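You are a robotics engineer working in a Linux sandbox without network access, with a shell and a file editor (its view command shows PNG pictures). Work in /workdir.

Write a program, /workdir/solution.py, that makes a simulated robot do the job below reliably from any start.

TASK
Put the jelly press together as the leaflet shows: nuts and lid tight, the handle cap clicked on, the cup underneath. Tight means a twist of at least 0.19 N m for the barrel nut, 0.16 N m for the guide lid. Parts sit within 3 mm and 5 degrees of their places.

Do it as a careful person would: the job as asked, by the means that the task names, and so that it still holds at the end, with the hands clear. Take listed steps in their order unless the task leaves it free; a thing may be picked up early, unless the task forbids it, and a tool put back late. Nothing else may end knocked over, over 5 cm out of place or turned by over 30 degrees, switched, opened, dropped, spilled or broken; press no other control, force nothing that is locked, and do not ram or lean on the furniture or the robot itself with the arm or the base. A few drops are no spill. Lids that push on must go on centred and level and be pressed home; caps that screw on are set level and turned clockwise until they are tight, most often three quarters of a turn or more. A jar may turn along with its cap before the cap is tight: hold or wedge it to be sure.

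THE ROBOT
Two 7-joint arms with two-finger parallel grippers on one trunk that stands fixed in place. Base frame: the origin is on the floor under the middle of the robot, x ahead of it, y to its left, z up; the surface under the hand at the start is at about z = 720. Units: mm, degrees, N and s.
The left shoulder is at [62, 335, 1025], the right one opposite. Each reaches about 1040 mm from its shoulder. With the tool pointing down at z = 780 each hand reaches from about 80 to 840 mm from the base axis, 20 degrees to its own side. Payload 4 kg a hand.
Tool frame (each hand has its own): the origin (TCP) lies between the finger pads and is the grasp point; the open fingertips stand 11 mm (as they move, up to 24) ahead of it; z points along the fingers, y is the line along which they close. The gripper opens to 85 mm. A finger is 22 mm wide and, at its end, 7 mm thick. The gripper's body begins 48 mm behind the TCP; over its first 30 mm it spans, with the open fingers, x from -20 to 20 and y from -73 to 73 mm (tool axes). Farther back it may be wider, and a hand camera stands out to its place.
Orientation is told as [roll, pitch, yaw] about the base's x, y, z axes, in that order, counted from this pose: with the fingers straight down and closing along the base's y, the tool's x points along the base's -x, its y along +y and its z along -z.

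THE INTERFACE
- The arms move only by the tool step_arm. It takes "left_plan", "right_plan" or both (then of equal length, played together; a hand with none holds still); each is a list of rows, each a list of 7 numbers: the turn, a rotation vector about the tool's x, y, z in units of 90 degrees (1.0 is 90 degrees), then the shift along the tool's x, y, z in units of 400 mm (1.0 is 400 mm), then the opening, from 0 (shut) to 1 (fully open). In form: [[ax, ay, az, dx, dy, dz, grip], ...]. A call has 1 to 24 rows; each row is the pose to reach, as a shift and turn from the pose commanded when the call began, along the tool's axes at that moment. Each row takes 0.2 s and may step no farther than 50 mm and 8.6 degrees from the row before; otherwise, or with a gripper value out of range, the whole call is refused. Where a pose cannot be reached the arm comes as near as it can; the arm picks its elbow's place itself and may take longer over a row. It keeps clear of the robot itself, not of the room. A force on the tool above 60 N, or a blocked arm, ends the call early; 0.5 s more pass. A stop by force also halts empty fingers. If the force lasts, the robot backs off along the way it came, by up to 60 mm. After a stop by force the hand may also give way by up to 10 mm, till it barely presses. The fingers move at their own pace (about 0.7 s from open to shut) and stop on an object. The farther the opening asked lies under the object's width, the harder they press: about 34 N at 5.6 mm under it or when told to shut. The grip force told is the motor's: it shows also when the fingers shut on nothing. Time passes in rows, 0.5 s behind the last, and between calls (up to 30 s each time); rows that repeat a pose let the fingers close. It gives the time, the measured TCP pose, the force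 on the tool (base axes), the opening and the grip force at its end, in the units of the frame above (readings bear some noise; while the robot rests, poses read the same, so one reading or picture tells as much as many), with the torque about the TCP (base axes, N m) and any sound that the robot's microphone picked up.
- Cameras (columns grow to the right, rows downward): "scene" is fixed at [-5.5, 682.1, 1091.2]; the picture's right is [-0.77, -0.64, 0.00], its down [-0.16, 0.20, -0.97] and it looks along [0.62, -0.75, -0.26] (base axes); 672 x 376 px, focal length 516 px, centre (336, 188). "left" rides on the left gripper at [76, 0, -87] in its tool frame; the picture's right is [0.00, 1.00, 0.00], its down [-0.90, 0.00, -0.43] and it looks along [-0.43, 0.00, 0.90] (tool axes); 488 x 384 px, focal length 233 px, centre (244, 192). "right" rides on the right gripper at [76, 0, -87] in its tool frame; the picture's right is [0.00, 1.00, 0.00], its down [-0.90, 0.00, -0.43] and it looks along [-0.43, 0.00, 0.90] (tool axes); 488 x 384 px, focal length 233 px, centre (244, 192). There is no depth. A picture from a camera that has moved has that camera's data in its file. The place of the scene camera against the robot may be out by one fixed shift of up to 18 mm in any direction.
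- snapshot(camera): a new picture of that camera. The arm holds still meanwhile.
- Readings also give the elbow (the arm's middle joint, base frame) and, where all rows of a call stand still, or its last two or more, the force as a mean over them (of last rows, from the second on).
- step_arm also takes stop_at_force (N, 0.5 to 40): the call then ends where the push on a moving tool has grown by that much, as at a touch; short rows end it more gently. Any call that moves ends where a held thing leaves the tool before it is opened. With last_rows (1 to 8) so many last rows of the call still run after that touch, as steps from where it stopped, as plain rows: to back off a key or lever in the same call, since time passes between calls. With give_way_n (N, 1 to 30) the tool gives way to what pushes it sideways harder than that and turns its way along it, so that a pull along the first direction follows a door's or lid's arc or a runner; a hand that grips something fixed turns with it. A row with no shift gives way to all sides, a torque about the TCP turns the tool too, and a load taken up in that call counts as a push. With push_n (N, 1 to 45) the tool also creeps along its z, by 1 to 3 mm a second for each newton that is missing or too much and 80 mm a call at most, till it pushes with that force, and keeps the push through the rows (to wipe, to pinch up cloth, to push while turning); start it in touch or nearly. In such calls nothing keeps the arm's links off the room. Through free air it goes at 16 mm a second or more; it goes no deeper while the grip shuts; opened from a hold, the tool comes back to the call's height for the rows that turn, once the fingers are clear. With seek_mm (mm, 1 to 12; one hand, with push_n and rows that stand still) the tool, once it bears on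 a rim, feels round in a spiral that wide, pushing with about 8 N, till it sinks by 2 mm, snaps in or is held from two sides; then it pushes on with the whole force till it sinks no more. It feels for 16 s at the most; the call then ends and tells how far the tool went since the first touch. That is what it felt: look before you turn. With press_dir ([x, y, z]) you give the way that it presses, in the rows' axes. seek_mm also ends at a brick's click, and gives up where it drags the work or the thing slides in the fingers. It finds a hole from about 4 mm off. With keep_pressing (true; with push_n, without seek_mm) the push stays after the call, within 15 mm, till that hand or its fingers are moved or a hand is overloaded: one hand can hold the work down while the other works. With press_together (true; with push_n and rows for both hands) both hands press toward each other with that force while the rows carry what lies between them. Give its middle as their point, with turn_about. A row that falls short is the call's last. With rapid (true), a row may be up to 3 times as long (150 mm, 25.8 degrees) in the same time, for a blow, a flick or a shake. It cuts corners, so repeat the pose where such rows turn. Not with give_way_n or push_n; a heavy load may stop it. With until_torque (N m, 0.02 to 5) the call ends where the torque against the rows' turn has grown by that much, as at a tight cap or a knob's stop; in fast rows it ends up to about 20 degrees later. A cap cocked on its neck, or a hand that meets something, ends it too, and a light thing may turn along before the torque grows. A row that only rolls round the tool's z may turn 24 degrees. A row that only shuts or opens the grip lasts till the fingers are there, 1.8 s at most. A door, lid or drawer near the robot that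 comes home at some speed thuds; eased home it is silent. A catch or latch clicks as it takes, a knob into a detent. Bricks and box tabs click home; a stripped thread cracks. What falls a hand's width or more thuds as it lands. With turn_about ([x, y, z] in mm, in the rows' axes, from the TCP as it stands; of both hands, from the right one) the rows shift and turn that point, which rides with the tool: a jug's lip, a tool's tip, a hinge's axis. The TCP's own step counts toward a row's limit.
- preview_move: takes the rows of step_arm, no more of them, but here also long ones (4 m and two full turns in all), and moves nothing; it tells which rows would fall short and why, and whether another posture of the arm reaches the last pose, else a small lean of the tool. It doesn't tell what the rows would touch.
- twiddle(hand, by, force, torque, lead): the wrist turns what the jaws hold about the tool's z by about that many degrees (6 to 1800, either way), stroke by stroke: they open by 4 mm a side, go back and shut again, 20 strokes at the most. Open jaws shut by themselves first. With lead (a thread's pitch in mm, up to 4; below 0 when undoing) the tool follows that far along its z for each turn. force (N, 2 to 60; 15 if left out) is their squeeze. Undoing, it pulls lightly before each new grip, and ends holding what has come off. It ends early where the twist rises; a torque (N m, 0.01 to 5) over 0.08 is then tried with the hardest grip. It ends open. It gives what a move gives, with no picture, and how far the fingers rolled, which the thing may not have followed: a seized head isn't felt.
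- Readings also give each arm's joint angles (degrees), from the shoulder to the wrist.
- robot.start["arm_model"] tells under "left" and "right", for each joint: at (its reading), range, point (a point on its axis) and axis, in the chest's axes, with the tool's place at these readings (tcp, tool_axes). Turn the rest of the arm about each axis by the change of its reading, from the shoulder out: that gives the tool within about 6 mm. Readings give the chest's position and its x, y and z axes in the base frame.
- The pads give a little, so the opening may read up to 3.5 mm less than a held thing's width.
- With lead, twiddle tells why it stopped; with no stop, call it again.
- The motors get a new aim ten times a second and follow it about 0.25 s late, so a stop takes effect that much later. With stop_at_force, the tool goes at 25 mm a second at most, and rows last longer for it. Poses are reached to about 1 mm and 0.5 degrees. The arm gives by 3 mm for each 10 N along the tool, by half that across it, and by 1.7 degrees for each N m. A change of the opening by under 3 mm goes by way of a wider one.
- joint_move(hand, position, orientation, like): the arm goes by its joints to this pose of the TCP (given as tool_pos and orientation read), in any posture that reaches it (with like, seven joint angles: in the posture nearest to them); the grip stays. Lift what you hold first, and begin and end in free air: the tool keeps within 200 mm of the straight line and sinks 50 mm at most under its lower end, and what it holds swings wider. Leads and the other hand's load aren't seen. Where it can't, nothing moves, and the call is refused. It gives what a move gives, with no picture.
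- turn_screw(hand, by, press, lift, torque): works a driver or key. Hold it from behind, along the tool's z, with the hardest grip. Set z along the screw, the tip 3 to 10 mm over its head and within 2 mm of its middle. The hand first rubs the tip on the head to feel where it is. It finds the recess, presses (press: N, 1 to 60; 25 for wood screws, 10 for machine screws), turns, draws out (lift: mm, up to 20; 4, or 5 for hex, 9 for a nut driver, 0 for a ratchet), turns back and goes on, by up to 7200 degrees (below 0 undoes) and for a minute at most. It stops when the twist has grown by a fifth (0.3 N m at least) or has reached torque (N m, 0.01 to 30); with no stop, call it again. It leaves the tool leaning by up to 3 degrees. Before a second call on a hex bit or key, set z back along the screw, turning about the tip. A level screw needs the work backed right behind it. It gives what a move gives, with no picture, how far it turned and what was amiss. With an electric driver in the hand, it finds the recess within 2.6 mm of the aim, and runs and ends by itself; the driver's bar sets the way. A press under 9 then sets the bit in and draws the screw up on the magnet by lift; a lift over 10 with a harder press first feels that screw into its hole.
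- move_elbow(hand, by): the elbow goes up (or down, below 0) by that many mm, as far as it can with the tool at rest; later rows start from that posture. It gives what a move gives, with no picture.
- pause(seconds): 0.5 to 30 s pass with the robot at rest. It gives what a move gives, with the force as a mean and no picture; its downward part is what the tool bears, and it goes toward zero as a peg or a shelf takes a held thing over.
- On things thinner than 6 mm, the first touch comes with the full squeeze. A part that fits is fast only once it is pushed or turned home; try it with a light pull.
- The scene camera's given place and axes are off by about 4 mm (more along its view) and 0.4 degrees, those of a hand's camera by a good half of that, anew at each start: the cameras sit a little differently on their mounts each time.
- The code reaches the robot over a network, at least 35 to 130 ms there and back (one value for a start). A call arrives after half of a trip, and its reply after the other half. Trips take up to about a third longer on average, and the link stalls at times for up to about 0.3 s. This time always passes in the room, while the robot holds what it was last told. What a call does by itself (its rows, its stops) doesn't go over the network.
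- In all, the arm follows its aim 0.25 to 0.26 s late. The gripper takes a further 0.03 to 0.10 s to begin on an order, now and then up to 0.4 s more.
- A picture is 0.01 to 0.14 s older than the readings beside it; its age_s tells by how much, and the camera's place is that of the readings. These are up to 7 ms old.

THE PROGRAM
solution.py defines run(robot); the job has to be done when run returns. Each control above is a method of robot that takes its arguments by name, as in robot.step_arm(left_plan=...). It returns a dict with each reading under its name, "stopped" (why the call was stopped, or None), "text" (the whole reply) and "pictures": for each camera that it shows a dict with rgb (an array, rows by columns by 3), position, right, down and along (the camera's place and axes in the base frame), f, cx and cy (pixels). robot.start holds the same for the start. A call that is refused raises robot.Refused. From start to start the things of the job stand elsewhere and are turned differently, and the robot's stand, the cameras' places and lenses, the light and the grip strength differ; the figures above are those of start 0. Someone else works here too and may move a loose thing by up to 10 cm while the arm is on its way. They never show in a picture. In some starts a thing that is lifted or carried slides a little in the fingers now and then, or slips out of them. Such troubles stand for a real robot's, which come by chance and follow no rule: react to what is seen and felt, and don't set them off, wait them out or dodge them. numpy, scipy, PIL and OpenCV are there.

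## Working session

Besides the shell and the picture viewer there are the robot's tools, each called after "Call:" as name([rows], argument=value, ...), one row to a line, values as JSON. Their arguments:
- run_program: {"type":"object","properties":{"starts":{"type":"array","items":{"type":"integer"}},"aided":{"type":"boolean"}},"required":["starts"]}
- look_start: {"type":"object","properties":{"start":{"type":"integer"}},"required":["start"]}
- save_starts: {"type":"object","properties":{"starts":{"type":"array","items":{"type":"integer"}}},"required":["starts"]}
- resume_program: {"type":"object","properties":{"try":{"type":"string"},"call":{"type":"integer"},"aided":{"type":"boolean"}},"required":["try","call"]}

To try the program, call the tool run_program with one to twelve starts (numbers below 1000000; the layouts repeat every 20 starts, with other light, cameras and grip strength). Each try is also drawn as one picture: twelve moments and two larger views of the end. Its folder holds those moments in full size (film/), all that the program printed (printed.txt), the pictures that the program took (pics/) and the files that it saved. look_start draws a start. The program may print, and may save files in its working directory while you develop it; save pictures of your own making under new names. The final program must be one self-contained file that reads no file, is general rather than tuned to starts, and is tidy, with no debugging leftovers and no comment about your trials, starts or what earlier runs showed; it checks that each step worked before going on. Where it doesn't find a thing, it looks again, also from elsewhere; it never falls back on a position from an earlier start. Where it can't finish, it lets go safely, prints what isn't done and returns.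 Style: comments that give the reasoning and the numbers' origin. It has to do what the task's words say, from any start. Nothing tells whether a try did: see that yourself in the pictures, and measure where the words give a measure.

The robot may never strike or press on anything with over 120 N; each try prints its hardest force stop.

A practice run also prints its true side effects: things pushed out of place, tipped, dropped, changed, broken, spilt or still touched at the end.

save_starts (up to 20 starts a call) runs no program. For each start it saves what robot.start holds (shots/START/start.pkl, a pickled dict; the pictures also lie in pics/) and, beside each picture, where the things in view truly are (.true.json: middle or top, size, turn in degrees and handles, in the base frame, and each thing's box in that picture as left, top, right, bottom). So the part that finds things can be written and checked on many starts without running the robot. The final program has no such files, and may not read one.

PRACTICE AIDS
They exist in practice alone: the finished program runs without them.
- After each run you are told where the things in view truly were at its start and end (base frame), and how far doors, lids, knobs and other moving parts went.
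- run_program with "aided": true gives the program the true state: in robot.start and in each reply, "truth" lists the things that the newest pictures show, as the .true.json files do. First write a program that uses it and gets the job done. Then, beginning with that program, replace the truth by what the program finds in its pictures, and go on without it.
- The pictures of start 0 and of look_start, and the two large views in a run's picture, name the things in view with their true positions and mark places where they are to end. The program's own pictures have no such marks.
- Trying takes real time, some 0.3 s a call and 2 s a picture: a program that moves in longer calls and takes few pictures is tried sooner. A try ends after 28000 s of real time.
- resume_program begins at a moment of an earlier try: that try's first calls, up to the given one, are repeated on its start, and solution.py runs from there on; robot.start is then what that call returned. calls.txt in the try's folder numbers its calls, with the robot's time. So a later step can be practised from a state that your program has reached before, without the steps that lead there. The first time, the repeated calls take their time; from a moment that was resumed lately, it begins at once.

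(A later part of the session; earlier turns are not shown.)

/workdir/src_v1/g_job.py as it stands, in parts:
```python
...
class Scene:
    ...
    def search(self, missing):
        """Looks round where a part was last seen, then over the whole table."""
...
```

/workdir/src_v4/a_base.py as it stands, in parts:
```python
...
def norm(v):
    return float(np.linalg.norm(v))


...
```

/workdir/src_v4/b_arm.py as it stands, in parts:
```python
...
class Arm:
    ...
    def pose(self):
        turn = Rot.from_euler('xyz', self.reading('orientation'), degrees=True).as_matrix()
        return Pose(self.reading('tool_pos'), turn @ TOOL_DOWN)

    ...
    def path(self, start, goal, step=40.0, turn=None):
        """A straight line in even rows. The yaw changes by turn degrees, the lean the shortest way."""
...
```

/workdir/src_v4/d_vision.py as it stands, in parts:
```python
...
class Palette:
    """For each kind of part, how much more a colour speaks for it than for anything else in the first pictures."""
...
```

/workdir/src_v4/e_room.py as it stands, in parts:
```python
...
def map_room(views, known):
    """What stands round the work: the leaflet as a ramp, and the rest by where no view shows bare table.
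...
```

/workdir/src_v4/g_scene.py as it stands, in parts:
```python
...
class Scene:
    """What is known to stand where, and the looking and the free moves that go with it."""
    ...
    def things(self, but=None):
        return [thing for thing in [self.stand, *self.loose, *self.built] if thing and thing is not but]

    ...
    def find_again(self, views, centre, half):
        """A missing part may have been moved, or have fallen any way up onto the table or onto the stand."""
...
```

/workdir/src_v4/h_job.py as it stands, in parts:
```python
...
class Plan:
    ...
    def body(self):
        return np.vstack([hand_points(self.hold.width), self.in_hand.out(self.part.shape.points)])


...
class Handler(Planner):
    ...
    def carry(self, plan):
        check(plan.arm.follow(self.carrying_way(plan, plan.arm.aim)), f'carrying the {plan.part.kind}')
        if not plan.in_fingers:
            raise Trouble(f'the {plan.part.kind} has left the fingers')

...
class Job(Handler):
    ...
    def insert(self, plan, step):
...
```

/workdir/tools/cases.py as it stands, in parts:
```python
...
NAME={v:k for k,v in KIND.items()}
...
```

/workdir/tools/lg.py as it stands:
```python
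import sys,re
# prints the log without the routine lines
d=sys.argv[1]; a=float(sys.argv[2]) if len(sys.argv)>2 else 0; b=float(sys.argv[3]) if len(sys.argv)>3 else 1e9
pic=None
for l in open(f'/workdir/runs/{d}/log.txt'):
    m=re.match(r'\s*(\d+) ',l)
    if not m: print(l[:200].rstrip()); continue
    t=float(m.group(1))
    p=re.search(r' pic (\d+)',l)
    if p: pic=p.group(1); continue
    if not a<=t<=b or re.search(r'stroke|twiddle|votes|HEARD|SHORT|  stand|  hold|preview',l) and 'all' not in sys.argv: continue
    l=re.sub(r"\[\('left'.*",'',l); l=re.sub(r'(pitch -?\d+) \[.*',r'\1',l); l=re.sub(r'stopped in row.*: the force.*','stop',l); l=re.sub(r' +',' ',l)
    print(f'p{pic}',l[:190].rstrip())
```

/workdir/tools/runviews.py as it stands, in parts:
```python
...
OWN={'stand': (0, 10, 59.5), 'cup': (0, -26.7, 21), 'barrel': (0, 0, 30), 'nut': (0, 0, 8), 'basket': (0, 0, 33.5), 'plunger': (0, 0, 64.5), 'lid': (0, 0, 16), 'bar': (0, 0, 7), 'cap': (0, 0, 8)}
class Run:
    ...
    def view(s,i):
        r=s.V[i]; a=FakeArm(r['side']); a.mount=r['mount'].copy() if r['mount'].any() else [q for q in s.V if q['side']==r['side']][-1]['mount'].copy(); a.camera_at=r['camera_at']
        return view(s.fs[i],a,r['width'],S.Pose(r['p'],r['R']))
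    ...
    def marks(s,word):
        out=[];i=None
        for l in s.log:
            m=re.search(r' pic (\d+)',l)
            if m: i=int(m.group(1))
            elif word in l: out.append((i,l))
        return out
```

```bash
cd /workdir && for s in 26 35; do echo == $s; python3 tools/lg.py 025_start$s 100 | cut -c1-170 | head -42; done
```

```text
== 26
p12  112 sees barrel 0.56 [-0.5 -0.5 0. ] err[-0.2 0.5 0. ] yaw-0.1
p13  119 sees barrel 0.5 [-0.2 0.4 0. ] err[-0.3 0.9 0. ] yaw0.1
p13  121 grip 49.9 30.1 [-0.4 0. 58.1]
p13  125 DROP barrel 7 of 14 from [-75. -1. 137.]
p13  125 TROUBLE dropped
p16  141 seated barrel 0.04 like 0.19 [ 0.1 0. 72. ] -0.2 err[ -81.4 -209.8 77. ] yaw-78.1 tilt90
p20  205 stand [0.62, 0.33, 0.34, 0.34] [528.62573289 12.08739168 720. ] -96.92772211786995
p28  255 stand 0.64 err[-0.6 -0. 0.5] yaw0.1 [array([-1.27, -2.21, 0.23, -0.11, 0.01, -0.11]), array([-0.55, -0.37, -4.24, -0.02, 0.03, 0.19])]
p28  255 seated barrel 0.07 like 0.1 [ 0.2 0.2 71.9] -0.1 err[ -81.3 -210. 76.9] yaw-78.0 tilt90
p28  255 found barrel 0.56 [ 138. -248. 799.] axis [ 0.95 -0. -0.3 ] err[-443.8 -470.5 45.2] yaw22.1 tilt90 next [(0.42, [-0.3, -0.9, 0.0])]
p32  303 found barrel 0.34 [ 160. -269. 749.] axis [-0.97 0. -0.24] err[-478.8 -490.5 -3.4] yaw-60.5 tilt90 next [(0.29, [0.3, -1.0, 0.0])]
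p32  303 TROUBLE no arm can bring the barrel to its place
p32  303 TROUBLE no arm can bring the barrel to its place
p36  386 stand [0.62, 0.32, 0.33, 0.34] [528.40495053 12.01577727 720. ] -96.81102211166048
p44  436 stand 0.64 err[-0.5 -0.1 0.5] yaw0.2 [array([-1.33, -2.4 , 0.12, -0.15, 0.02, -0.18]), array([-0.19, -0.18, -4.36, 0.03, -0.03, 0.16])]
p44  436 gone barrel 0.04 err[-478.8 -490.5 -3.4] yaw-60.5 tilt90
p44  436 seated barrel 0.07 like 0.13 [ 0.1 0.2 72. ] -0.2 err[ -81.3 -210.1 77. ] yaw-78.0 tilt90
p44  436 found barrel 0.41 [620. 250. 744.] axis [-0.32 -0.95 0. ] err[ 0.3 -0.1 -0.6] yaw0.6 tilt90 next [(0.41, [-1.0, 0.0, 0.3])]
p51  537 seated barrel 0.0 like 0.0 [ 0. 0. 72.] 0.0 err[ -81.5 -209.9 77. ] yaw-77.8 tilt90
p54  589 seated barrel 0.0 like 0.0 [ 0. 0. 72.] 0.0 err[ -81.5 -209.9 77. ] yaw-77.8 tilt90
p57  639 seated barrel 0.0 like 0.0 [ 0. 0. 72.] 0.0 err[ -81.5 -209.9 77. ] yaw-77.8 tilt90
p60  687 seated barrel -0.02 like 0.37 [-0. -0. 72.] 0.8 err[ -81.5 -209.9 77. ] yaw-77.0 tilt90
p63  740 seated barrel -0.05 like 0.0 [-0. 0. 72.] -0.0 err[ -81.5 -209.9 77. ] yaw-77.8 tilt90
p66  794 seated barrel 0.19 like 0.0 [-0. 0. 72.] -1.8 err[ -81.5 -209.9 77. ] yaw-79.6 tilt90
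p66  794 TROUBLE the barrel cannot be found
p69  844 seated barrel 0.0 like 0.0 [ 0. 0. 72.] 0.0 err[ -81.5 -209.9 77. ] yaw-77.8 tilt90
p69  884 untwisted right [ 439.8 -480.3 1080. ] [-21.5 13.2 0.4 85. -0.2 81.6 -67.9]
p73  918 stand [0.62, 0.33, 0.33, 0.34] [528.48515266 12.17184339 720. ] -96.8538475613428
p81  969 stand 0.63 err[-0.6 0. 0.5] yaw0.1 [array([-1.54, -2.19, 0.16, -0.09, 0.05, -0.11]), array([ 0.2 , 0.03, -4.03, 0.08, -0.09, 0.2 ])]
p81  969 seated barrel 0.07 like 0.13 [ 0.2 0.3 72. ] -0.1 err[ -81.3 -210. 77. ] yaw-78.0 tilt90
p81  969 found barrel 0.52 [ 138. -246. 800.] axis [ 0.95 -0. -0.31] err[-443.5 -468.5 45.5] yaw24.4 tilt90 next [(0.41, [-0.3, -0.9, 0.0])]
p85  1020 gone nut 0.21 err[-0.2 1. 0. ]
p88  1068 seated barrel 0.0 like 0.0 [ 0. 0. 72.] 0.0 err[ -81.5 -209.8 77. ] yaw-77.9 tilt90
p91  1120 seated barrel 0.0 like 0.0 [ 0. 0. 72.] 0.0 err[ -81.5 -209.8 77. ] yaw-77.9 tilt90
p91  1120 found nut 0.6 [ 405. -529. 732.] axis [-0.98 0.2 0. ] err[ 10. -625.7 4.1] next [(0.56, [1.0, -0.2, 0.0])]
p98  1214 seated barrel 0.0 like 0.0 [ 0. 0. 72.] 0.0 err[ -81.5 -209.8 77. ] yaw-77.9 tilt90
p98  1214 found barrel 0.5 [164. 117. 802.] axis [ 0.87 -0. -0.5 ] err[-420.1 -104.8 41.9] yaw45.4 tilt90 next [(0.43, [-0.9, 0.0, 0.5])]
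p98  1214 found nut 0.32 [241. 20. 741.] axis [ 0.94 -0.01 -0.33] err[-65.1 -74.3 10.1] next [(0.32, [-0.6, 0.6, 0.5])]
p98  1257 untwisted right [ 439.7 -479.8 1080.1] [-19.6 13.4 2.7 84.8 -0.5 82. -67.5]
p102  1279 gone nut 0.05 err[-65.1 -74.3 10.1]
p105  1328 seated barrel -0.01 like 0.34 [-0. -0. 72.] 0.6 err[ -81.6 -209.8 77. ] yaw-77.3 tilt90
p105  1328 found nut 0.49 [ 202. -461. 740.] axis [ 0.99 0.14 -0. ] err[-104.2 -553.5 11.7] next [(0.48, [-1.0, -0.1, 0.0])]
== 35
p12  109 sees barrel 0.52 [-0.4 -0.8 0. ] err[0.2 0.2 0. ] yaw0.5
p13  119 sees barrel 0.0 [1.7 1.7 0. ] err[ 91.9 -30.1 0. ] yaw-1.7
p13  119 TROUBLE the barrel is no longer where it was
p16  135 seated barrel 0.0 like 0.09 [ 0. 0. 72.] 0.7 err[ 15.2 -218.9 72. ] yaw87.3
p16  135 found barrel 0.55 [429. 221. 720.] axis [0. 0. 1.] err[-0.3 -0. 0. ] yaw0.6 next [(0.41, [0.0, -0.0, -1.0])]
p20  188 found barrel 0.56 [429. 221. 720.] axis [0. 0. 1.] err[-0.3 -0.2 0. ] yaw0.5 next [(0.35, [0.0, -0.0, -1.0])]
p20  188 barrel left at [429. 221. 720.] yaw -127 to 140 pitch 0
p21  221 sees barrel 0.63 [-0. -0.5 0. ] err[-0.3 -0.6 0. ] yaw0.7
p22  230 sees barrel 0.66 [0.3 0.2 0. ] err[ 0. -0.4 0. ] yaw0.8
p22  232 grip 49.7 29.0 [-0.6 0. 57.9]
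p22  236 DROP barrel 6 of 14 from [-101. 1. 137.]
p22  236 TROUBLE dropped
p25  254 seated barrel 0.04 like 0.26 [ 0. -0. 72.] 0.1 err[ -29.8 -134.9 72. ] yaw-50.3
p25  254 found barrel 0.54 [474. 137. 720.] axis [0. 0. 1.] err[-0.2 -0.1 0. ] yaw-0.9 next [(0.38, [0.0, 0.0, -1.0])]
p29  306 found barrel 0.56 [474. 137. 720.] axis [0. 0. 1.] err[-0.2 -0.3 0. ] yaw-0.8 next [(0.33, [0.0, 0.0, -1.0])]
p29  306 barrel left at [474. 137. 720.] yaw -81 to -130 pitch 0
p30  340 sees barrel 0.53 [0.1 0.1 0. ] err[-0.1 -0.1 0. ] yaw-0.8
p31  346 sees barrel 0.54 [ 0.2 -0.1 0. ] err[ 0.1 -0.3 0. ] yaw-0.0
p31  347 grip 49.8 28.6 [-0.4 0. 57. ]
p31  352 DROP barrel 7 of 15 from [-88. 27. 137.]
p31  352 TROUBLE dropped
p35  388 stand [0.62, 0.33, 0.32, 0.31] [444.32782975 2.01262128 720. ] -85.51723001688106
p43  438 stand 0.64 err[ 0.3 -0.1 0.5] yaw-0.5 [array([-1.87, 0.02, 3.01, 0.15, -0.11, 0.02]), array([ 1.62, -3.42, 8.43, 0.02, -0.17, -0.05])]
p43  438 seated barrel 0.07 like 0.09 [-0. 0.2 71.9] -0.1 err[ 13.5 -103.9 69.9] yaw-45.6 tilt73
p43  438 found barrel 0.65 [ 140. -257. 802.] axis [ 0.95 -0. -0.31] err[-262.2 -362.8 40.9] yaw51.4 tilt73 next [(0.64, [-0.9, 0.0, 0.3])]
p47  493 found barrel 0.6 [461. 67. 748.] axis [-0.04 0.59 0.8 ] err[ 28.3 -20.8 20.3] yaw64.9 tilt73 next [(0.54, [0.0, -0.6, -0.8])]
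p47  493 barrel left at [461. 67. 748.] yaw -86 to -116 pitch -18
p48  529 sees barrel 0.01 [-1. -1.4 0. ] err[ 27.5 -22.1 20.3] yaw64.3 tilt73
p48  529 TROUBLE the barrel is no longer where it was
p51  548 seated barrel 0.06 like 0.16 [-0.3 -0.1 71.9] 0.1 err[ 13.2 -103.6 69.9] yaw-45.4 tilt73
p55  612 stand [0.62, 0.33, 0.32, 0.27] [444.59117616 2.12003499 720. ] -85.53776982504414
p63  661 stand 0.64 err[0.3 0.1 0.5] yaw-0.6 [array([-2.31, 0.76, 3.03, 0.27, -0.03, 0.13]), array([ 2.15, -3.01, 8.34, 0.11, -0.23, -0.04])]
p63  661 seated barrel 0.07 like 0.09 [ 0.1 0.2 71.9] 0.1 err[ 13.5 -103.7 69.9] yaw-45.5 tilt73
p63  661 found barrel 0.6 [ 140. -329. 804.] axis [ 0.95 -0. -0.32] err[-262.1 -435.4 42.6] yaw31.7 tilt73 next [(0.59, [-0.9, 0.0, 0.3])]
p67  756 untwisted right [ 440.3 -479.4 1079.9] [-20.7 13.4 1.4 84.8 -0.4 81.9 -68. ]
p70  774 seated barrel 0.0 like 0.0 [ 0. 0. 72.] 0.0 err[ 13.3 -103.7 70. ] yaw-45.6 tilt73
p73  826 seated barrel 0.0 like 0.0 [ 0. 0. 72.] 0.0 err[ 13.3 -103.7 70. ] yaw-45.6 tilt73
p73  826 found barrel 0.5 [ 224. -102. 798.] axis [ 0.49 -0.86 -0.15] err[-192. -233.6 41. ] yaw-23.0 tilt73 next [(0.34, [-0.8, -0.0, 0.6])]
p80  927 seated barrel -0.04 like 0.1 [ 0. -0. 72.] 1.5 err[ 13.3 -103.7 70. ] yaw-44.0 tilt73
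p80  927 found barrel 0.35 [136. 387. 727.] axis [ 0.96 -0. 0.28] err[-265.9 280.6 -16.6] yaw-72.0 tilt73 next [(0.3, [-1.0, -0.0, -0.3])]
p84  1032 untwisted left [ 439.7 479.5 1080.3] [-22.3 13.3 -0.8 84.9 0.3 81.8 -68.6]
p87  1052 seated barrel 0.04 like 0.05 [ 0. 0. 72.] -0.9 err[ 13.3 -103.7 70. ] yaw-46.5 tilt73
```

```bash
cd /workdir && cat /tmp/e.py; for s in 28 16 37; do echo == $s; python3 tools/lg.py 025_start$s 100 | grep -E "barrel" | grep -v "seated barrel 0.0\|sees barrel 0.[4-6]" | cut -c1-150 | head -40; done
```

```text
import sys; sys.path.insert(0,'/workdir/tools')
from cases import *
from multiprocessing import Pool
cv2.setNumThreads(1)
C=cases()+injected('022_*')+injected('020_*'); P={}
def scene(r,i,kind):
    if r.name not in P: P[r.name]=S.Palette([r.view(i) for i in range(12)],r.things(12))
    sc=S.Scene.__new__(S.Scene); k=r.things(i); sc.stand=k[0]; sc.loose=[]; sc.built=k[1:]; sc.palette=P[r.name]; sc.missing=lambda:[] if sc.loose else [kind]; return sc
def one(k):
    c=C[k]; r=c['run']; kind=c['kind']; t=c['truth']; t0=time.time(); i0,i1,i2=c['views']
    sc=scene(r,i0,kind); L=[]; S.note=lambda *a: L.append(a)
    sc.find_again([r.view(i) for i in (range(i0,i1) if c['spot'] is None else range(i1,i2))],t['centre'],110)
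    f=[l for l in L if l[0]=='found']
    if f: th=sc.loose[0]; print(c['name'],'tilt',t['tilt'],'got %.0f'%np.degrees(np.arccos(th.pose.R[2,2].clip(-1,1))),f[0][2],(th.pose.out(OWN[kind])-t['centre']).round(),[x[0] for x in f[0][-1]],'%.0fs'%(time.time()-t0),flush=True); return c['name'],(th.pose.p,th.pose.R)
    print(c['name'],'NONE'); return c['name'],None
if __name__=='__main__':
    ks=[k for k,c in enumerate(C) if c['truth']['tilt']>3 or c['truth']['foot_top_z'][0]>725]
    with Pool(2) as pool: pickle.dump(dict(pool.map(one,ks,1)),open('/tmp/poses.pkl','wb'))
== 28
p13  132 DROP barrel 8 of 18 from [-89. 45. 137.]
p16  149 found barrel 0.43 [508. 236. 744.] axis [0.06 1. 0. ] err[ 0.4 -0.2 -0.6] yaw89.3 tilt90 next [(0.39, [-0.0, -1.0, 0.0])]
p20  200 found barrel 0.37 [508. 236. 744.] axis [0.06 1. 0. ] err[-0.1 -0.1 -0.6] yaw89.3 tilt90 next [(0.28, [-0.1, -1.0, 0.0])]
p20  200 aside barrel left [338. 191. 754.] 56
p20  200 barrel left at [508. 236. 744.] yaw -94 to 56 pitch 0
p22  262 lowered barrel short 2.4 xy [-0.3 0.2] [ 0.2 0.5 -2.4] stop
p26  283 found barrel 0.39 [342. 186. 744.] axis [-0.57 -0.82 0. ] err[-0.1 -0.4 0.4] yaw-0.9 tilt90 next [(0.3, [0.6, 0.8, 0.0])]
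p26  321 barrel left at [342. 186. 744.] yaw -125 to 55 pitch 45
p28  357 lowered barrel short 1.7 xy [ 0.1 -0.2] [-1. 0.3 0.4] stop
p32  375 found barrel 0.47 [322. 166. 720.] axis [0. 0. 1.] err[ 0.2 -0.4 0. ] yaw-0.7 next [(0.28, [0.0, 0.0, -1.0])]
p32  375 barrel left at [322. 166. 720.] yaw -80 to -135 pitch 0
p34  421 DROP barrel 10 of 15 from [-29. -35. 114.]
p37  441 found barrel 0.48 [304. 91. 779.] axis [ 0. 0. -1.] err[-0.4 0.6 -0.7] yaw0.0 tilt180 next [(0.42, [0.0, 0.0, 1.0])]
p41  492 found barrel 0.39 [304. 90. 779.] axis [ 0. 0. -1.] err[ 0. 0.2 -0.7] yaw-0.3 tilt180 next [(0.35, [0.0, 0.0, 1.0])]
p74  779 aside barrel right [314. 106. 789.] -24
p74  779 barrel right at [304. 90. 779.] yaw -174 to -114 pitch 0
p75  801 sees barrel 0.7 [-0.7 0.5 0. ] err[-0.7 0.7 -0.7] yaw-0.7 tilt180
p76  821 lowered barrel short 9.5 xy [0.6 0.2] [ 0.5 0.3 -1.3] stop
p80  840 found barrel 0.4 [318. 113. 784.] axis [-0.13 -0.32 -0.94] err[ 0. -0.1 0.3] yaw0.1 tilt161 next [(0.32, [0.2, 0.3, 0.9])]
p80  878 barrel left at [318. 113. 784.] yaw 67 to 97 pitch -51
p82  910 lowered barrel short 1.1 xy [ 0.2 -0.7] [ 1.2 -0.5 -2.3] stop
p86  929 found barrel 0.39 [479. 245. 744.] axis [ 0.11 -0.99 0. ] err[-0.9 0.5 0.4] yaw-0.5 tilt90 next [(0.28, [-0.1, 1.0, 0.0])]
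p86  929 aside barrel left [500. 192. 754.] -144
p86  929 barrel left at [479. 245. 744.] yaw -84 to 126 pitch 0
p88  988 lowered barrel short 0.3 xy [-0.6 0.1] [-0.7 -0.1 -2.3] stop
p92  1007 found barrel 0.42 [499. 192. 744.] axis [-0.6 0.8 0. ] err[-0.7 0.2 0.4] yaw0.0 tilt90 next [(0.3, [0.6, -0.8, 0.0])]
p92  1007 aside barrel left [486. 187. 754.] -173
p92  1007 barrel left at [499. 192. 744.] yaw -53 to -83 pitch 0
p94  1059 lowered barrel short 0.3 xy [-0.2 0. ] [-1.1 -1. -2.2] stop
p98  1083 found barrel 0.45 [485. 187. 744.] axis [-0.12 0.99 0. ] err[-0.4 -0.1 0.4] yaw0.0 tilt90 next [(0.32, [0.1, -1.0, 0.0])]
p98  1083 barrel left at [485. 187. 744.] yaw -83 to -143 pitch -45
p99  1123 TROUBLE reaching for the barrel: stop
p111  1209 barrel left at [486. 187. 744.] yaw 97 to 37 pitch 53
p112  1237 TROUBLE reaching for the barrel: stop
p115  1270 aside barrel left [351. 170. 754.] -83
p115  1270 barrel left at [486. 188. 744.] yaw 97 to -173 pitch 0
p117  1299 sees barrel 0.39 [-0.5 0.3 0. ] err[-0.3 0.2 0.4] yaw-0.2 tilt90
p117  1303 TROUBLE carrying the barrel: stopped in row 3 (left hand): the held thing left the tool; the commanded pose is now the measured one
p120  1319 found barrel 0.37 [488. 191. 744.] axis [-0.03 1. 0. ] err[-0.2 0.3 -0.6] yaw89.7 tilt90 next [(0.33, [0.0, -1.0, 0.0])]
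p124  1370 found barrel 0.39 [487. 191. 744.] axis [-0.03 1. 0. ] err[-0.5 -0.1 -0.6] yaw89.8 tilt90 next [(0.27, [0.0, -1.0, 0.0])]
== 16
p13  123 DROP barrel 6 of 12 from [ 25. -58. 114.]
p16  141 found barrel 0.39 [461. 132. 744.] axis [-0.05 1. 0. ] err[ 0.8 -0.5 -0.6] yaw-0.3 tilt90 next [(0.31, [0.0, -1.0, 0.0])]
p20  192 found barrel 0.39 [461. 132. 744.] axis [-0.05 1. 0. ] err[ 0.7 0. -0.6] yaw-0.3 tilt90 next [(0.29, [0.0, -1.0, 0.0])]
p20  192 aside barrel left [398. 179. 754.] 93
p20  192 barrel left at [461. 132. 744.] yaw -87 to -177 pitch 0
p22  245 lowered barrel short -0.2 xy [0.5 0.1] [-0.3 -0.6 -2.1] stop
p26  267 found barrel 0.38 [399. 176. 744.] axis [1. 0.06 0. ] err[ 1. 0.1 -0.6] yaw0.5 tilt90 next [(0.28, [-1.0, -0.1, 0.0])]
p26  267 barrel left at [399. 176. 744.] yaw -176 to -116 pitch -45
p28  314 TROUBLE carrying the barrel: stopped in row 12 (left hand): the held thing left the tool; the commanded pose is now the measured one
p31  334 found barrel 0.59 [444. 162. 720.] axis [0. 0. 1.] err[ 1. -0.8 0. ] yaw-0.7 next [(0.44, [0.0, 0.0, -1.0])]
p35  385 found barrel 0.54 [444. 163. 720.] axis [0. 0. 1.] err[ 0.8 -0.1 0. ] yaw-0.0 next [(0.34, [0.0, 0.0, -1.0])]
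p35  385 barrel left at [444. 163. 720.] yaw 116 to -173 pitch 0
p37  432 DROP barrel 0 of 15 from [ 58. -139. 35.]
p49  513 seated barrel 0.1 like 0.07 [-0. 0.1 72. ] 0.2 err[ 74.1 -131.8 72. ] yaw71.0
p49  513 found barrel 0.56 [443. 163. 720.] axis [0. 0. 1.] err[0.1 0. 0. ] yaw-0.2 next [(0.41, [0.0, 0.0, -1.0])]
p53  564 found barrel 0.54 [443. 163. 720.] axis [0. 0. 1.] err[0.1 0.1 0. ] yaw0.1 next [(0.35, [0.0, 0.0, -1.0])]
p53  564 barrel left at [443. 163. 720.] yaw -64 to -173 pitch 0
p56  620 lowered barrel short 20.3 xy [-0.3 -0.8] [-1.7 -0.9 -3. ] stop
p56  631 TROUBLE the barrel stays 16 mm above its seat
p56  645 lowered barrel short 1.1 xy [-0.2 -0.5] [ 0.2 -0.2 -1.3] stop
p59  673 barrel right at [443. 164. 720.] yaw 116 to -173 pitch 0
p62  708 lowered barrel short 0.6 xy [-0.2 1.1] [ 0.4 -0.8 -1.2] stop
p63  711 seated barrel 0.62 like 0.76 [ 0. -0.9 72.1] -0.2 err[-0.1 0.2 0.1] yaw-0.5
== 37
p13  123 DROP barrel 11 of 17 from [-54. 10. 137.]
p16  139 found barrel 0.54 [568. 214. 779.] axis [ 0. 0. -1.] err[ 0.1 -0.4 -0.7] yaw-0.5 tilt180 next [(0.46, [0.0, 0.0, 1.0])]
p20  189 found barrel 0.52 [567. 213. 779.] axis [ 0. 0. -1.] err[-0.5 -0.5 -0.7] yaw0.0 tilt180 next [(0.39, [-0.0, -0.0, 1.0])]
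p20  189 aside barrel left [376. 146. 789.] -40
p20  189 barrel left at [567. 213. 779.] yaw -130 to -130 pitch 0
p22  246 lowered barrel short 0.7 xy [ 0.1 -1.1] [ 0.4 -0.3 -2. ] stop
p26  268 found barrel 0.47 [377. 144. 779.] axis [ 0. 0. -1.] err[ 0.3 -0.5 -0.7] yaw-0.9 tilt180 next [(0.38, [0.0, 0.0, 1.0])]
p26  303 barrel right at [377. 144. 779.] yaw -130 to -10 pitch 61
p28  331 TROUBLE bringing the barrel to its place: stop
p28  346 lowered barrel short 0.1 xy [-1.2 -0.5] [ 1.4 -0.1 0. ] stop
p35  404 aside barrel left [386. 206. 789.] -9
p35  404 barrel left at [377. 145. 779.] yaw -129 to -99 pitch 0
p37  446 lowered barrel short 0.3 xy [-0.1 0. ] [ 0.1 -0.1 -1.5] stop
p41  469 found barrel 0.45 [386. 207. 779.] axis [ 0. 0. -1.] err[10.3 62.3 -0.7] yaw30.4 tilt180 next [(0.35, [0.0, 0.0, 1.0])]
p41  469 barrel left at [386. 207. 779.] yaw 81 to -159 pitch -61
p43  531 lowered barrel short 0.6 xy [-0.6 -0.4] [ 1. 0. -2.] stop
p47  569 found barrel 0.43 [346. 154. 744.] axis [0.92 0.38 0. ] err[ 0.9 -0.7 0.4] yaw1.4 tilt90 next [(0.33, [-0.9, -0.4, 0.0])]
p47  569 aside barrel left [341. 231. 754.] 112
p47  569 barrel left at [346. 154. 744.] yaw -158 to -158 pitch 0
p49  625 lowered barrel short -0.2 xy [-0.4 0.2] [-0.1 0.2 -0.1] stop
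p53  646 found barrel 0.44 [339. 230. 744.] axis [0.93 0.38 0. ] err[ 0.1 -0.6 0.4] yaw0.0 tilt90 next [(0.3, [-0.9, -0.4, 0.0])]
p53  646 barrel left at [339. 230. 744.] yaw -158 to -128 pitch -29
p55  703 lowered barrel short 0.8 xy [-0.2 0.3] [ 0.6 0.5 -0.9] stop
p59  724 found barrel 0.57 [368. 241. 720.] axis [0. 0. 1.] err[-0.1 -0.5 0. ] yaw0.0 next [(0.43, [0.0, 0.0, -1.0])]
p59  724 barrel left at [368. 241. 720.] yaw 142 to 90 pitch 0
p61  775 DROP barrel 1 of 15 from [-174. -122. 64.]
p73  857 found barrel 0.49 [367. 241. 720.] axis [0. 0. 1.] err[ 0.3 -0.5 0. ] yaw0.4 next [(0.35, [0.0, 0.0, -1.0])]
p77  908 found barrel 0.55 [368. 241. 720.] axis [0. 0. 1.] err[ 0.6 -0.7 0. ] yaw0.4 next [(0.42, [0.0, 0.0, -1.0])]
p77  908 barrel left at [368. 241. 720.] yaw -67 to -120 pitch 0
p80  965 lowered barrel short 0.2 xy [ 0.4 -0.8] [-0.1 0.1 -3.1] stop
p81  968 seated barrel 0.7 like 0.6 [ 0.7 0.4 72.5] -0.1 err[-0.7 0. 0.5] yaw-0.1
```

```bash
cd /workdir
cat > tools/detect.py <<'E'
"""offline finding of dropped parts: detect.py kind|all [name ...]"""
import sys; sys.path.insert(0,'/workdir/tools')
from cases import *
from multiprocessing import Pool
import functools
cv2.setNumThreads(1)
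def collect():
    out=[]
    for d in sorted(glob.glob('/workdir/runs/02[2356789]_start*')):
        try: r=Run(d)
        except Exception: continue
        name=d.split('/')[-1].replace('_start','s')[1:]; seen=[]
        for i,l in r.marks('DROP')+r.marks('left the tool')+r.marks('left the fingers'):
            kind=re.search(r'(DROP|carrying the|TROUBLE the) (\w+)',l).group(2)
            def truth(js):
                T=[t for j in js if j<len(r.V) for t in r.V[j]['truth'] if t['name']==NAME[kind] and all(S.norm(o.middle-t['centre'])>10 for o in r.things(i+1) if o.kind==kind)]
                return T[-1] if T and T[-1]['centre'][2]>700 else None
            t=truth(range(i+1,i+4))
            if not t: continue
            out.append(dict(name=f'{name}{kind}{i+1}',d=d,kind=kind,truth=t,views=range(i+1,i+4),known=i+1,half=200))
            for j in range(i+4,min(i+60,len(r.V)-3)):
                near=[S.norm((r.V[k]['p']-t['centre'])[:2]) for k in range(j,j+4)]
                if all(60<x<130 for x in near) and len({r.V[k]['side'] for k in range(j,j+4)})==1 and truth(range(j,j+4)):
                    if S.norm(np.subtract(truth(range(j,j+4))['centre'],t['centre']))<2: out.append(dict(name=f'{name}{kind}{j}c',d=d,kind=kind,truth=t,views=range(j,j+4),known=i+1,half=110))
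                    break
    return out
@functools.lru_cache(2)
def base(d):
    r=Run(d); V=[r.view(i) for i in range(12)]; first=r.things(12); return r,S.Palette(V,first),S.map_room(V,first)
def scene(c):
    r,pal,maps=base(c['d']); sc=S.Scene.__new__(S.Scene); k=r.things(c['known']); sc.stand=k[0]; sc.loose=[]; sc.built=k[1:]; sc.palette=pal; sc.room,sc.likely_room=maps
    sc.missing=lambda:[] if sc.loose else [c['kind']]; return sc,[r.view(i) for i in c['views']]
def one(c):
    sc,V=scene(c); t=c['truth']; t0=time.time(); L=[]; S.note=lambda *a: L.append(a); kind=c['kind']
    sc.find_again(V,np.array(t['centre']),c['half']); f=[l for l in L if l[0]=='found']
    if not f: return c['name'],'tilt %d NONE'%t['tilt'],'none',None
    th=sc.loose[0]; got=np.degrees(np.arccos(th.pose.R[2,2].clip(-1,1))); e=th.pose.out(OWN[kind])-t['centre']
    dt=min(abs(got-t['tilt']),abs(180-got-t['tilt']) if kind=='bar' else 999)
    v='ok' if S.norm(e)<4 and dt<6 else 'near' if S.norm(e)<50 else 'FALSE'
    return c['name'],'tilt %d got %.0f %s %s %s %.0fs'%(t['tilt'],got,f[0][2],e.round(),[x[0] for x in f[0][-1]],time.time()-t0),v,f[0][2]
if __name__=='__main__':
    C=[c for c in collect() if sys.argv[1] in ('all',c['kind']) and (len(sys.argv)<3 or c['name'] in sys.argv) and (c['truth']['tilt']>3 or c['truth']['foot_top_z'][0]>725)]
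    with Pool(2) as pool: R=pool.map(one,C,3)
    for n,s,v,_ in R:
        if v!='ok' or len(sys.argv)>2: print(n,s,v)
    print(len(R),'ok',sum(r[2]=='ok' for r in R),'scores',np.percentile([r[3] for r in R if r[2]=='ok'] or [0],[0,10,50,90]))
E
export OMP_NUM_THREADS=1 OPENBLAS_NUM_THREADS=1; time timeout 570 python3 tools/detect.py barrel
```

```text
real	9m30.021s
user	0m0.760s
sys	0m0.055s
```

```bash
cd /workdir && ps aux | grep python | head; wc -l src/*.py
```

```text
agent     8534  0.0  0.0   4320  2656 ?        S    06:06   0:00 grep python
    86 src/a_base.py
   219 src/b_arm.py
   174 src/c_shapes.py
   286 src/d_vision.py
   103 src/e_room.py
   155 src/f_parts.py
   231 src/g_scene.py
   534 src/h_job.py
    70 src/x_drop.py
    12 src/x_hand.py
    49 src/x_inject.py
    35 src/x_survey.py
    30 src/z_debug.py
  1984 total
```

```bash
cd /workdir && cat src/a_base.py src/b_arm.py
```

```text
import itertools
import math
from dataclasses import dataclass

import cv2
import numpy as np
from scipy.ndimage import gaussian_filter
from scipy.spatial.transform import Rotation as Rot

UP = np.array([0.0, 0.0, 1.0])
TOOL_DOWN = np.diag([-1.0, 1.0, -1.0])      # the tool's axes at orientation [0, 0, 0]
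CAMERA_AT = np.array([76.0, 0.0, -87.0])    # the hand camera, in the tool frame
TABLE_Z = 720.0                             # as the task gives it; refined on the stand
WRIST_BACK = 309.5                          # wrist centre behind the TCP (arm model)
UPPER_ARM, FOREARM = 421.0, 314.5
REACH = (270.0, 728.0)                      # shoulder to wrist: 245 folded, 735 stretched
FULL_OPEN = 85.0


class Trouble(Exception):
    """A step did not work; the message says what was seen or felt."""


def wrap(angle):
    return (angle + 180.0) % 360.0 - 180.0


def about(axis, degrees):
    return Rot.from_euler(axis, degrees, degrees=True).as_matrix()


def norm(v):
    return float(np.linalg.norm(v))


def unit(v):
    return v / norm(v)


class Pose:
    """A rigid frame: p is its origin and the columns of R are its axes."""

    def __init__(self, p=(0, 0, 0), R=np.eye(3)):
        self.p, self.R = np.array(p, float), np.array(R, float)

    def __matmul__(self, other):
        return Pose(self.out(other.p), self.R @ other.R)

    def inv(self):
        return Pose(-self.p @ self.R, self.R.T)

    def out(self, points):
        return np.asarray(points) @ self.R.T + self.p

    def into(self, points):
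        return (np.asarray(points) - self.p) @ self.R

    def shifted(self, d):
        return Pose(self.p + d, self.R)

    def raised(self, dz):
        return self.shifted(dz * UP)

    def at_height(self, z):
        return self.raised(z - self.p[2])

    def angle_to(self, other):
        return math.degrees(Rot.from_matrix(self.R.T @ other.R).magnitude())

    @property
    def yaw(self):
        return math.degrees(math.atan2(-self.R[0, 1], self.R[1, 1]))


def upright(x, y, z, yaw=0.0):
    return Pose((x, y, z), about('z', yaw))


def tool_pose(p, yaw, pitch=0.0):
    """The tool pointing down; a pitch above 0 leans the wrist away from the camera's side."""
    return Pose(p, about('z', yaw) @ about('y', pitch) @ TOOL_DOWN)


def blend(a, b, t):
    turn = Rot.from_matrix(a.R.T @ b.R).as_rotvec()
    return Pose(a.p + t * (b.p - a.p), a.R @ Rot.from_rotvec(t * turn).as_matrix())


# ---------------------------------------------------------------- the arms

class Link:
    """The robot's calls, and the readings that came back last."""

    def __init__(self, robot):
        self.robot, self.last, self.heard = robot, robot.start, ''

    def call(self, name, **arguments):
        try:
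            reply = getattr(self.robot, name)(**arguments)
        except self.robot.Refused as refusal:
            raise Trouble(f'{name} was refused: {refusal}') from None
        if 'left_tool_pos' in reply:
            self.last = reply
        self.heard += ' ' + str(reply.get('heard') or '')
        if reply.get('heard'): note('  HEARD', reply['heard'])  #D
        return reply


class Arm:
    def __init__(self, link, side):
        self.link, self.side = link, side
        self.sign = 1 if side == 'left' else -1
        start = link.robot.start
        chest = Pose(start['chest position'], np.array(start['chest axes']).T)
        self.shoulder = chest.out(start['arm_model'][side]['point'][1])
        self.opening = min(FULL_OPEN, self.width)
        self.aim = self.pose            # where the controller is believed to aim: rows count from it
        self.camera_at = self.pose.into(start['pictures'][side]['position'])
        self.mount = np.zeros(6)        # the camera's error on its mount (mm, degrees)

    def reading(self, name):
        return np.array(self.link.last[f'{self.side}_{name}'], float)

    @property
    def pose(self):
        turn = Rot.from_euler('xyz', self.reading('orientation'), degrees=True).as_matrix()
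        return Pose(self.reading('tool_pos'), turn @ TOOL_DOWN)

    @property
    def width(self):
        return float(self.reading('gripper_width'))

    def wrist(self, pose):
        return pose.p - WRIST_BACK * pose.R[:, 2] - self.shoulder

    def stretch(self, pose):
        return norm(self.wrist(pose))

    def bearing(self, pose):
        x, y, _ = self.wrist(pose)
        return math.degrees(math.atan2(y, x))

    def roll_at(self, pose):
        """How far the last joint is turned clockwise with the elbow up: its ends lie where the yaw is the arm's bearing."""
        return wrap(self.bearing(pose) + 180.0 - pose.yaw)

    @property
    def roll(self):
        return self.sign * self.reading('joint angles')[6]

    @property
    def twisted(self):
        """Whether the shoulder or the wrist has flipped over, so that a joint there works near its end."""
        joints = self.reading('joint angles')
        return min(joints[1], joints[5]) < 0 or max(abs(joints[0]), abs(joints[4])) > 120

    def reaches(self, pose):
        """The wrist also has to keep off the other arm's shoulder."""
        return REACH[0] < self.stretch(pose) < REACH[1] and norm(self.wrist(pose) + [0, 2 * self.shoulder[1], 0]) > 190

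    def strain(self, pose):
        """Grows toward the end of the reach and of the roll, and where the wrist would have to bend backward."""
        x, y, z = self.wrist(pose)
        stretch, level = math.hypot(x, y, z), math.hypot(x, y)
        forearm = math.asin(z / stretch) - math.acos((stretch ** 2 + FOREARM ** 2 - UPPER_ARM ** 2) / (2 * stretch * FOREARM))
        bend = math.sin(forearm) * (x * pose.R[0, 2] + y * pose.R[1, 2]) / level - math.cos(forearm) * pose.R[2, 2]
        return max(0, stretch - 660) / 30 + max(0, abs(self.roll_at(pose)) - 135) / 20 + max(0, 0.3 - bend) * 8

    def within_reach(self, pose, reach=REACH[1] - 8):
        """The pose, drawn level toward the shoulder as far as is needed."""
        wrist = self.wrist(pose)
        room = math.sqrt(max(reach ** 2 - wrist[2] ** 2, 1))
        return pose.shifted(min(0, room / norm(wrist[:2]) - 1) * wrist * [1, 1, 0])

    def rows(self, poses, opening):
        rows, turn = [], np.zeros(3)
        for pose in poses:
            step = self.aim.inv() @ pose
            short = Rot.from_matrix(step.R).as_rotvec(degrees=True)
            turn = min(short, short * (1 - 360 / max(norm(short), 1e-6)), key=lambda way_round: norm(way_round - turn))
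            rows.append([float(v) for v in (*turn / 90.0, *step.p / 400.0, opening / FULL_OPEN)])
        return rows

    def follow_up(self, target, reply):
        """After a call the aim is its last row, unless a stop or a short row reset it to the tool."""
        here = self.pose
        lost = reply['stopped'] or norm(here.p - target.p) > 3.0 or here.angle_to(target) > 1.5
        self.aim = here if lost else blend(target, here, 0.3)

    def play(self, poses, opening=None, **options):
        """Goes through the poses, a row each; returns why it stopped early, or None."""
        self.opening = self.opening if opening is None else opening
        poses, again = list(poses), False
        while poses:
            chunk, at = [], self.aim
            while poses and len(chunk) < 24:
                rows = math.ceil(max(norm(poses[0].p - at.p) / 48, at.angle_to(poses[0]) / 8.4))     # the limits of a row
                at = poses.pop(0) if rows <= 1 else blend(at, poses[0], 1 / rows)
                chunk.append(at)
            reply = self.link.call('step_arm', **{self.side + '_plan': self.rows(chunk, self.opening)}, **options)
            self.follow_up(at, reply)
            if reply['stopped']:
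                return reply['stopped']
            if norm(self.pose.p - at.p) > 7 or self.pose.angle_to(at) > 4:
                note('SHORT', self.pose.p, at.p.round(), round(self.pose.angle_to(at)), self.reading('joint angles'), [l for l in reply['text'].splitlines() if 'reach' in l])  #D
                if again:
                    return 'the arm fell short'
                poses, again = [at] + poses, True       # the aim may only have been off, as after a push
        return None

    def path(self, start, goal, step=40.0, turn=None):
        """A straight line in even rows. The yaw changes by turn degrees, the lean the shortest way."""
        turn = wrap(goal.yaw - start.yaw) if turn is None else turn
        level = Pose(goal.p, about('z', -turn) @ goal.R)
        count = max(1, math.ceil(norm(goal.p - start.p) / step), math.ceil(math.hypot(turn, start.angle_to(level)) / 7.5))
        poses = []
        for t in np.arange(1, count + 1) / count:
            pose = blend(start, level, t)
            poses.append(Pose(pose.p, about('z', t * turn) @ pose.R))
        return poses

    def route(self, start, goal, body, heights, floor, low=False):
        """A way from above start to above goal on which the body passes everything by 18 mm and keeps floor
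        mm off the table. It rises and sinks once; with low it keeps as near the table as that allows."""
        roll = self.roll_at(start)
        if start is self.aim:
            roll = self.roll + wrap(roll - self.roll)
        turn = wrap(self.bearing(goal) - self.bearing(start)) + roll - self.roll_at(goal)
        line = [start] + self.path(start, goal, 20.0, turn)
        if low:
            line[1:-1] = [pose.at_height(TABLE_Z) for pose in line[1:-1]]
        rows_apart = np.abs(np.subtract.outer(np.arange(len(line)), np.arange(len(line))))
        for early in (0, 1):        # in the end it rises a row early, as the arm cuts corners
            under = np.array([pose.out(body)[:, 2].min() for pose in line])
            lift = np.maximum(heights.lift_needed(line, body, 18), TABLE_Z + floor - under)
            z = np.array([pose.p[2] for pose in line]) + np.maximum(lift, 0)
            z = np.minimum(np.maximum.accumulate(z), np.maximum.accumulate(z[::-1])[::-1])
            z = (z - 25.0 * np.maximum(rows_apart - early, 0)).max(1)
            line = [pose.at_height(height) for pose, height in zip(line, z)]
            line[1:-1] = map(self.within_reach, line[1:-1])
        return line

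    def previews(self, *legs):
        """Whether the robot itself finds the legs in reach, one after the other."""
        count = 24 // len(legs)
        poses = [leg[i] for leg in legs for i in np.unique(np.linspace(0, len(leg) - 1, count).round().astype(int))]
        try:
            reply = self.link.call('preview_move', **{self.side + '_plan': self.rows(poses, self.opening)})
        except Trouble as refusal:
            note('preview refused', refusal)  #D
            return False
        if 'fall short' in reply['text']: note('preview', re.sub(r'(, \d+)+ ', ' ', reply['text'])[:130])  #D
        return 'fall short' not in reply['text']

    def move(self, goal, step=40.0, opening=None, **options):
        return self.play(self.path(self.aim, goal, step), opening, **options)

    def follow(self, route, opening=None):
        """Rises to a route's start, straight up as far as the arm stretches, and goes along it."""
        rise = [self.within_reach(pose, REACH[1] + 5) for pose in self.path(self.aim, route[0], 22)]
        return self.play(rise) or self.play(route[1:], opening)

    def untwist(self, goal):
        """Goes to a pose high in free air by the joints, into the posture with the elbow up and ahead."""
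        like = [-self.sign * self.bearing(goal), 15, 0, 85, 0, 80, self.sign * self.roll_at(goal)]
        self.link.call('joint_move', hand=self.side, position=goal.p.tolist(), like=like,
                       orientation=Rot.from_matrix(goal.R @ TOOL_DOWN).as_euler('xyz', degrees=True).tolist())
        self.aim = self.pose
        note('untwisted', self.side, self.pose.p, self.reading('joint angles'))  #D

    def settle(self, goal):
        """Works off what is left of the pose error, at half gain since the joints stick a little."""
        for _ in range(4):
            here = self.pose
            if norm((goal.p - here.p)[:2]) < 0.4 and here.angle_to(goal) < 0.5:
                return
            half = blend(here, goal, 0.5)
            self.move(Pose(self.aim.p + half.p - here.p, half.R @ here.R.T @ self.aim.R))

    def grip(self, opening):
        self.play([self.aim], opening)

    def spin(self, degrees, pitch, **options):
        """Rolls the tool clockwise along a thread; rows that only roll may turn 24 degrees."""
        count = math.ceil(abs(degrees) / 23.5)
        poses = [self.aim @ upright(0, 0, pitch * turn / 360, turn) for turn in np.linspace(0, degrees, count + 1)[1:]]
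        rows = [[0, 0, turn / 90, 0, 0, pitch * turn / 360 / 400, self.opening / FULL_OPEN]
                for turn in np.linspace(0, degrees, count + 1)[1:].tolist()]
        reply = self.link.call('step_arm', **{self.side + '_plan': rows}, **options)
        self.follow_up(poses[-1], reply)
        return reply['stopped']

    def twiddle(self, degrees, pitch, **options):
        reply = self.link.call('twiddle', hand=self.side, by=float(degrees), lead=pitch, **options)
        self.aim, self.opening = self.pose, self.width
        note('  twiddle', reply['stopped'], reply.get('fingers rolled'), reply.get('heard'))  #D
        return reply['stopped'] or ''

    def press(self, force, **options):
        """Creeps straight down until it pushes with the force."""
        reply = self.link.call('step_arm', **{self.side + '_plan': self.rows([self.aim] * 10, self.opening)},
                               push_n=force, press_dir=(-UP @ self.aim.R).tolist(), **options)
        self.aim = self.pose
        note('press', force, options, self.reading('wrist_force'), reply['stopped'], {k: v for k, v in reply.items() if not k.startswith(('left', 'right', 'chest', 'text', 'pictures', 'truth'))})  #D
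        return reply['stopped']
```

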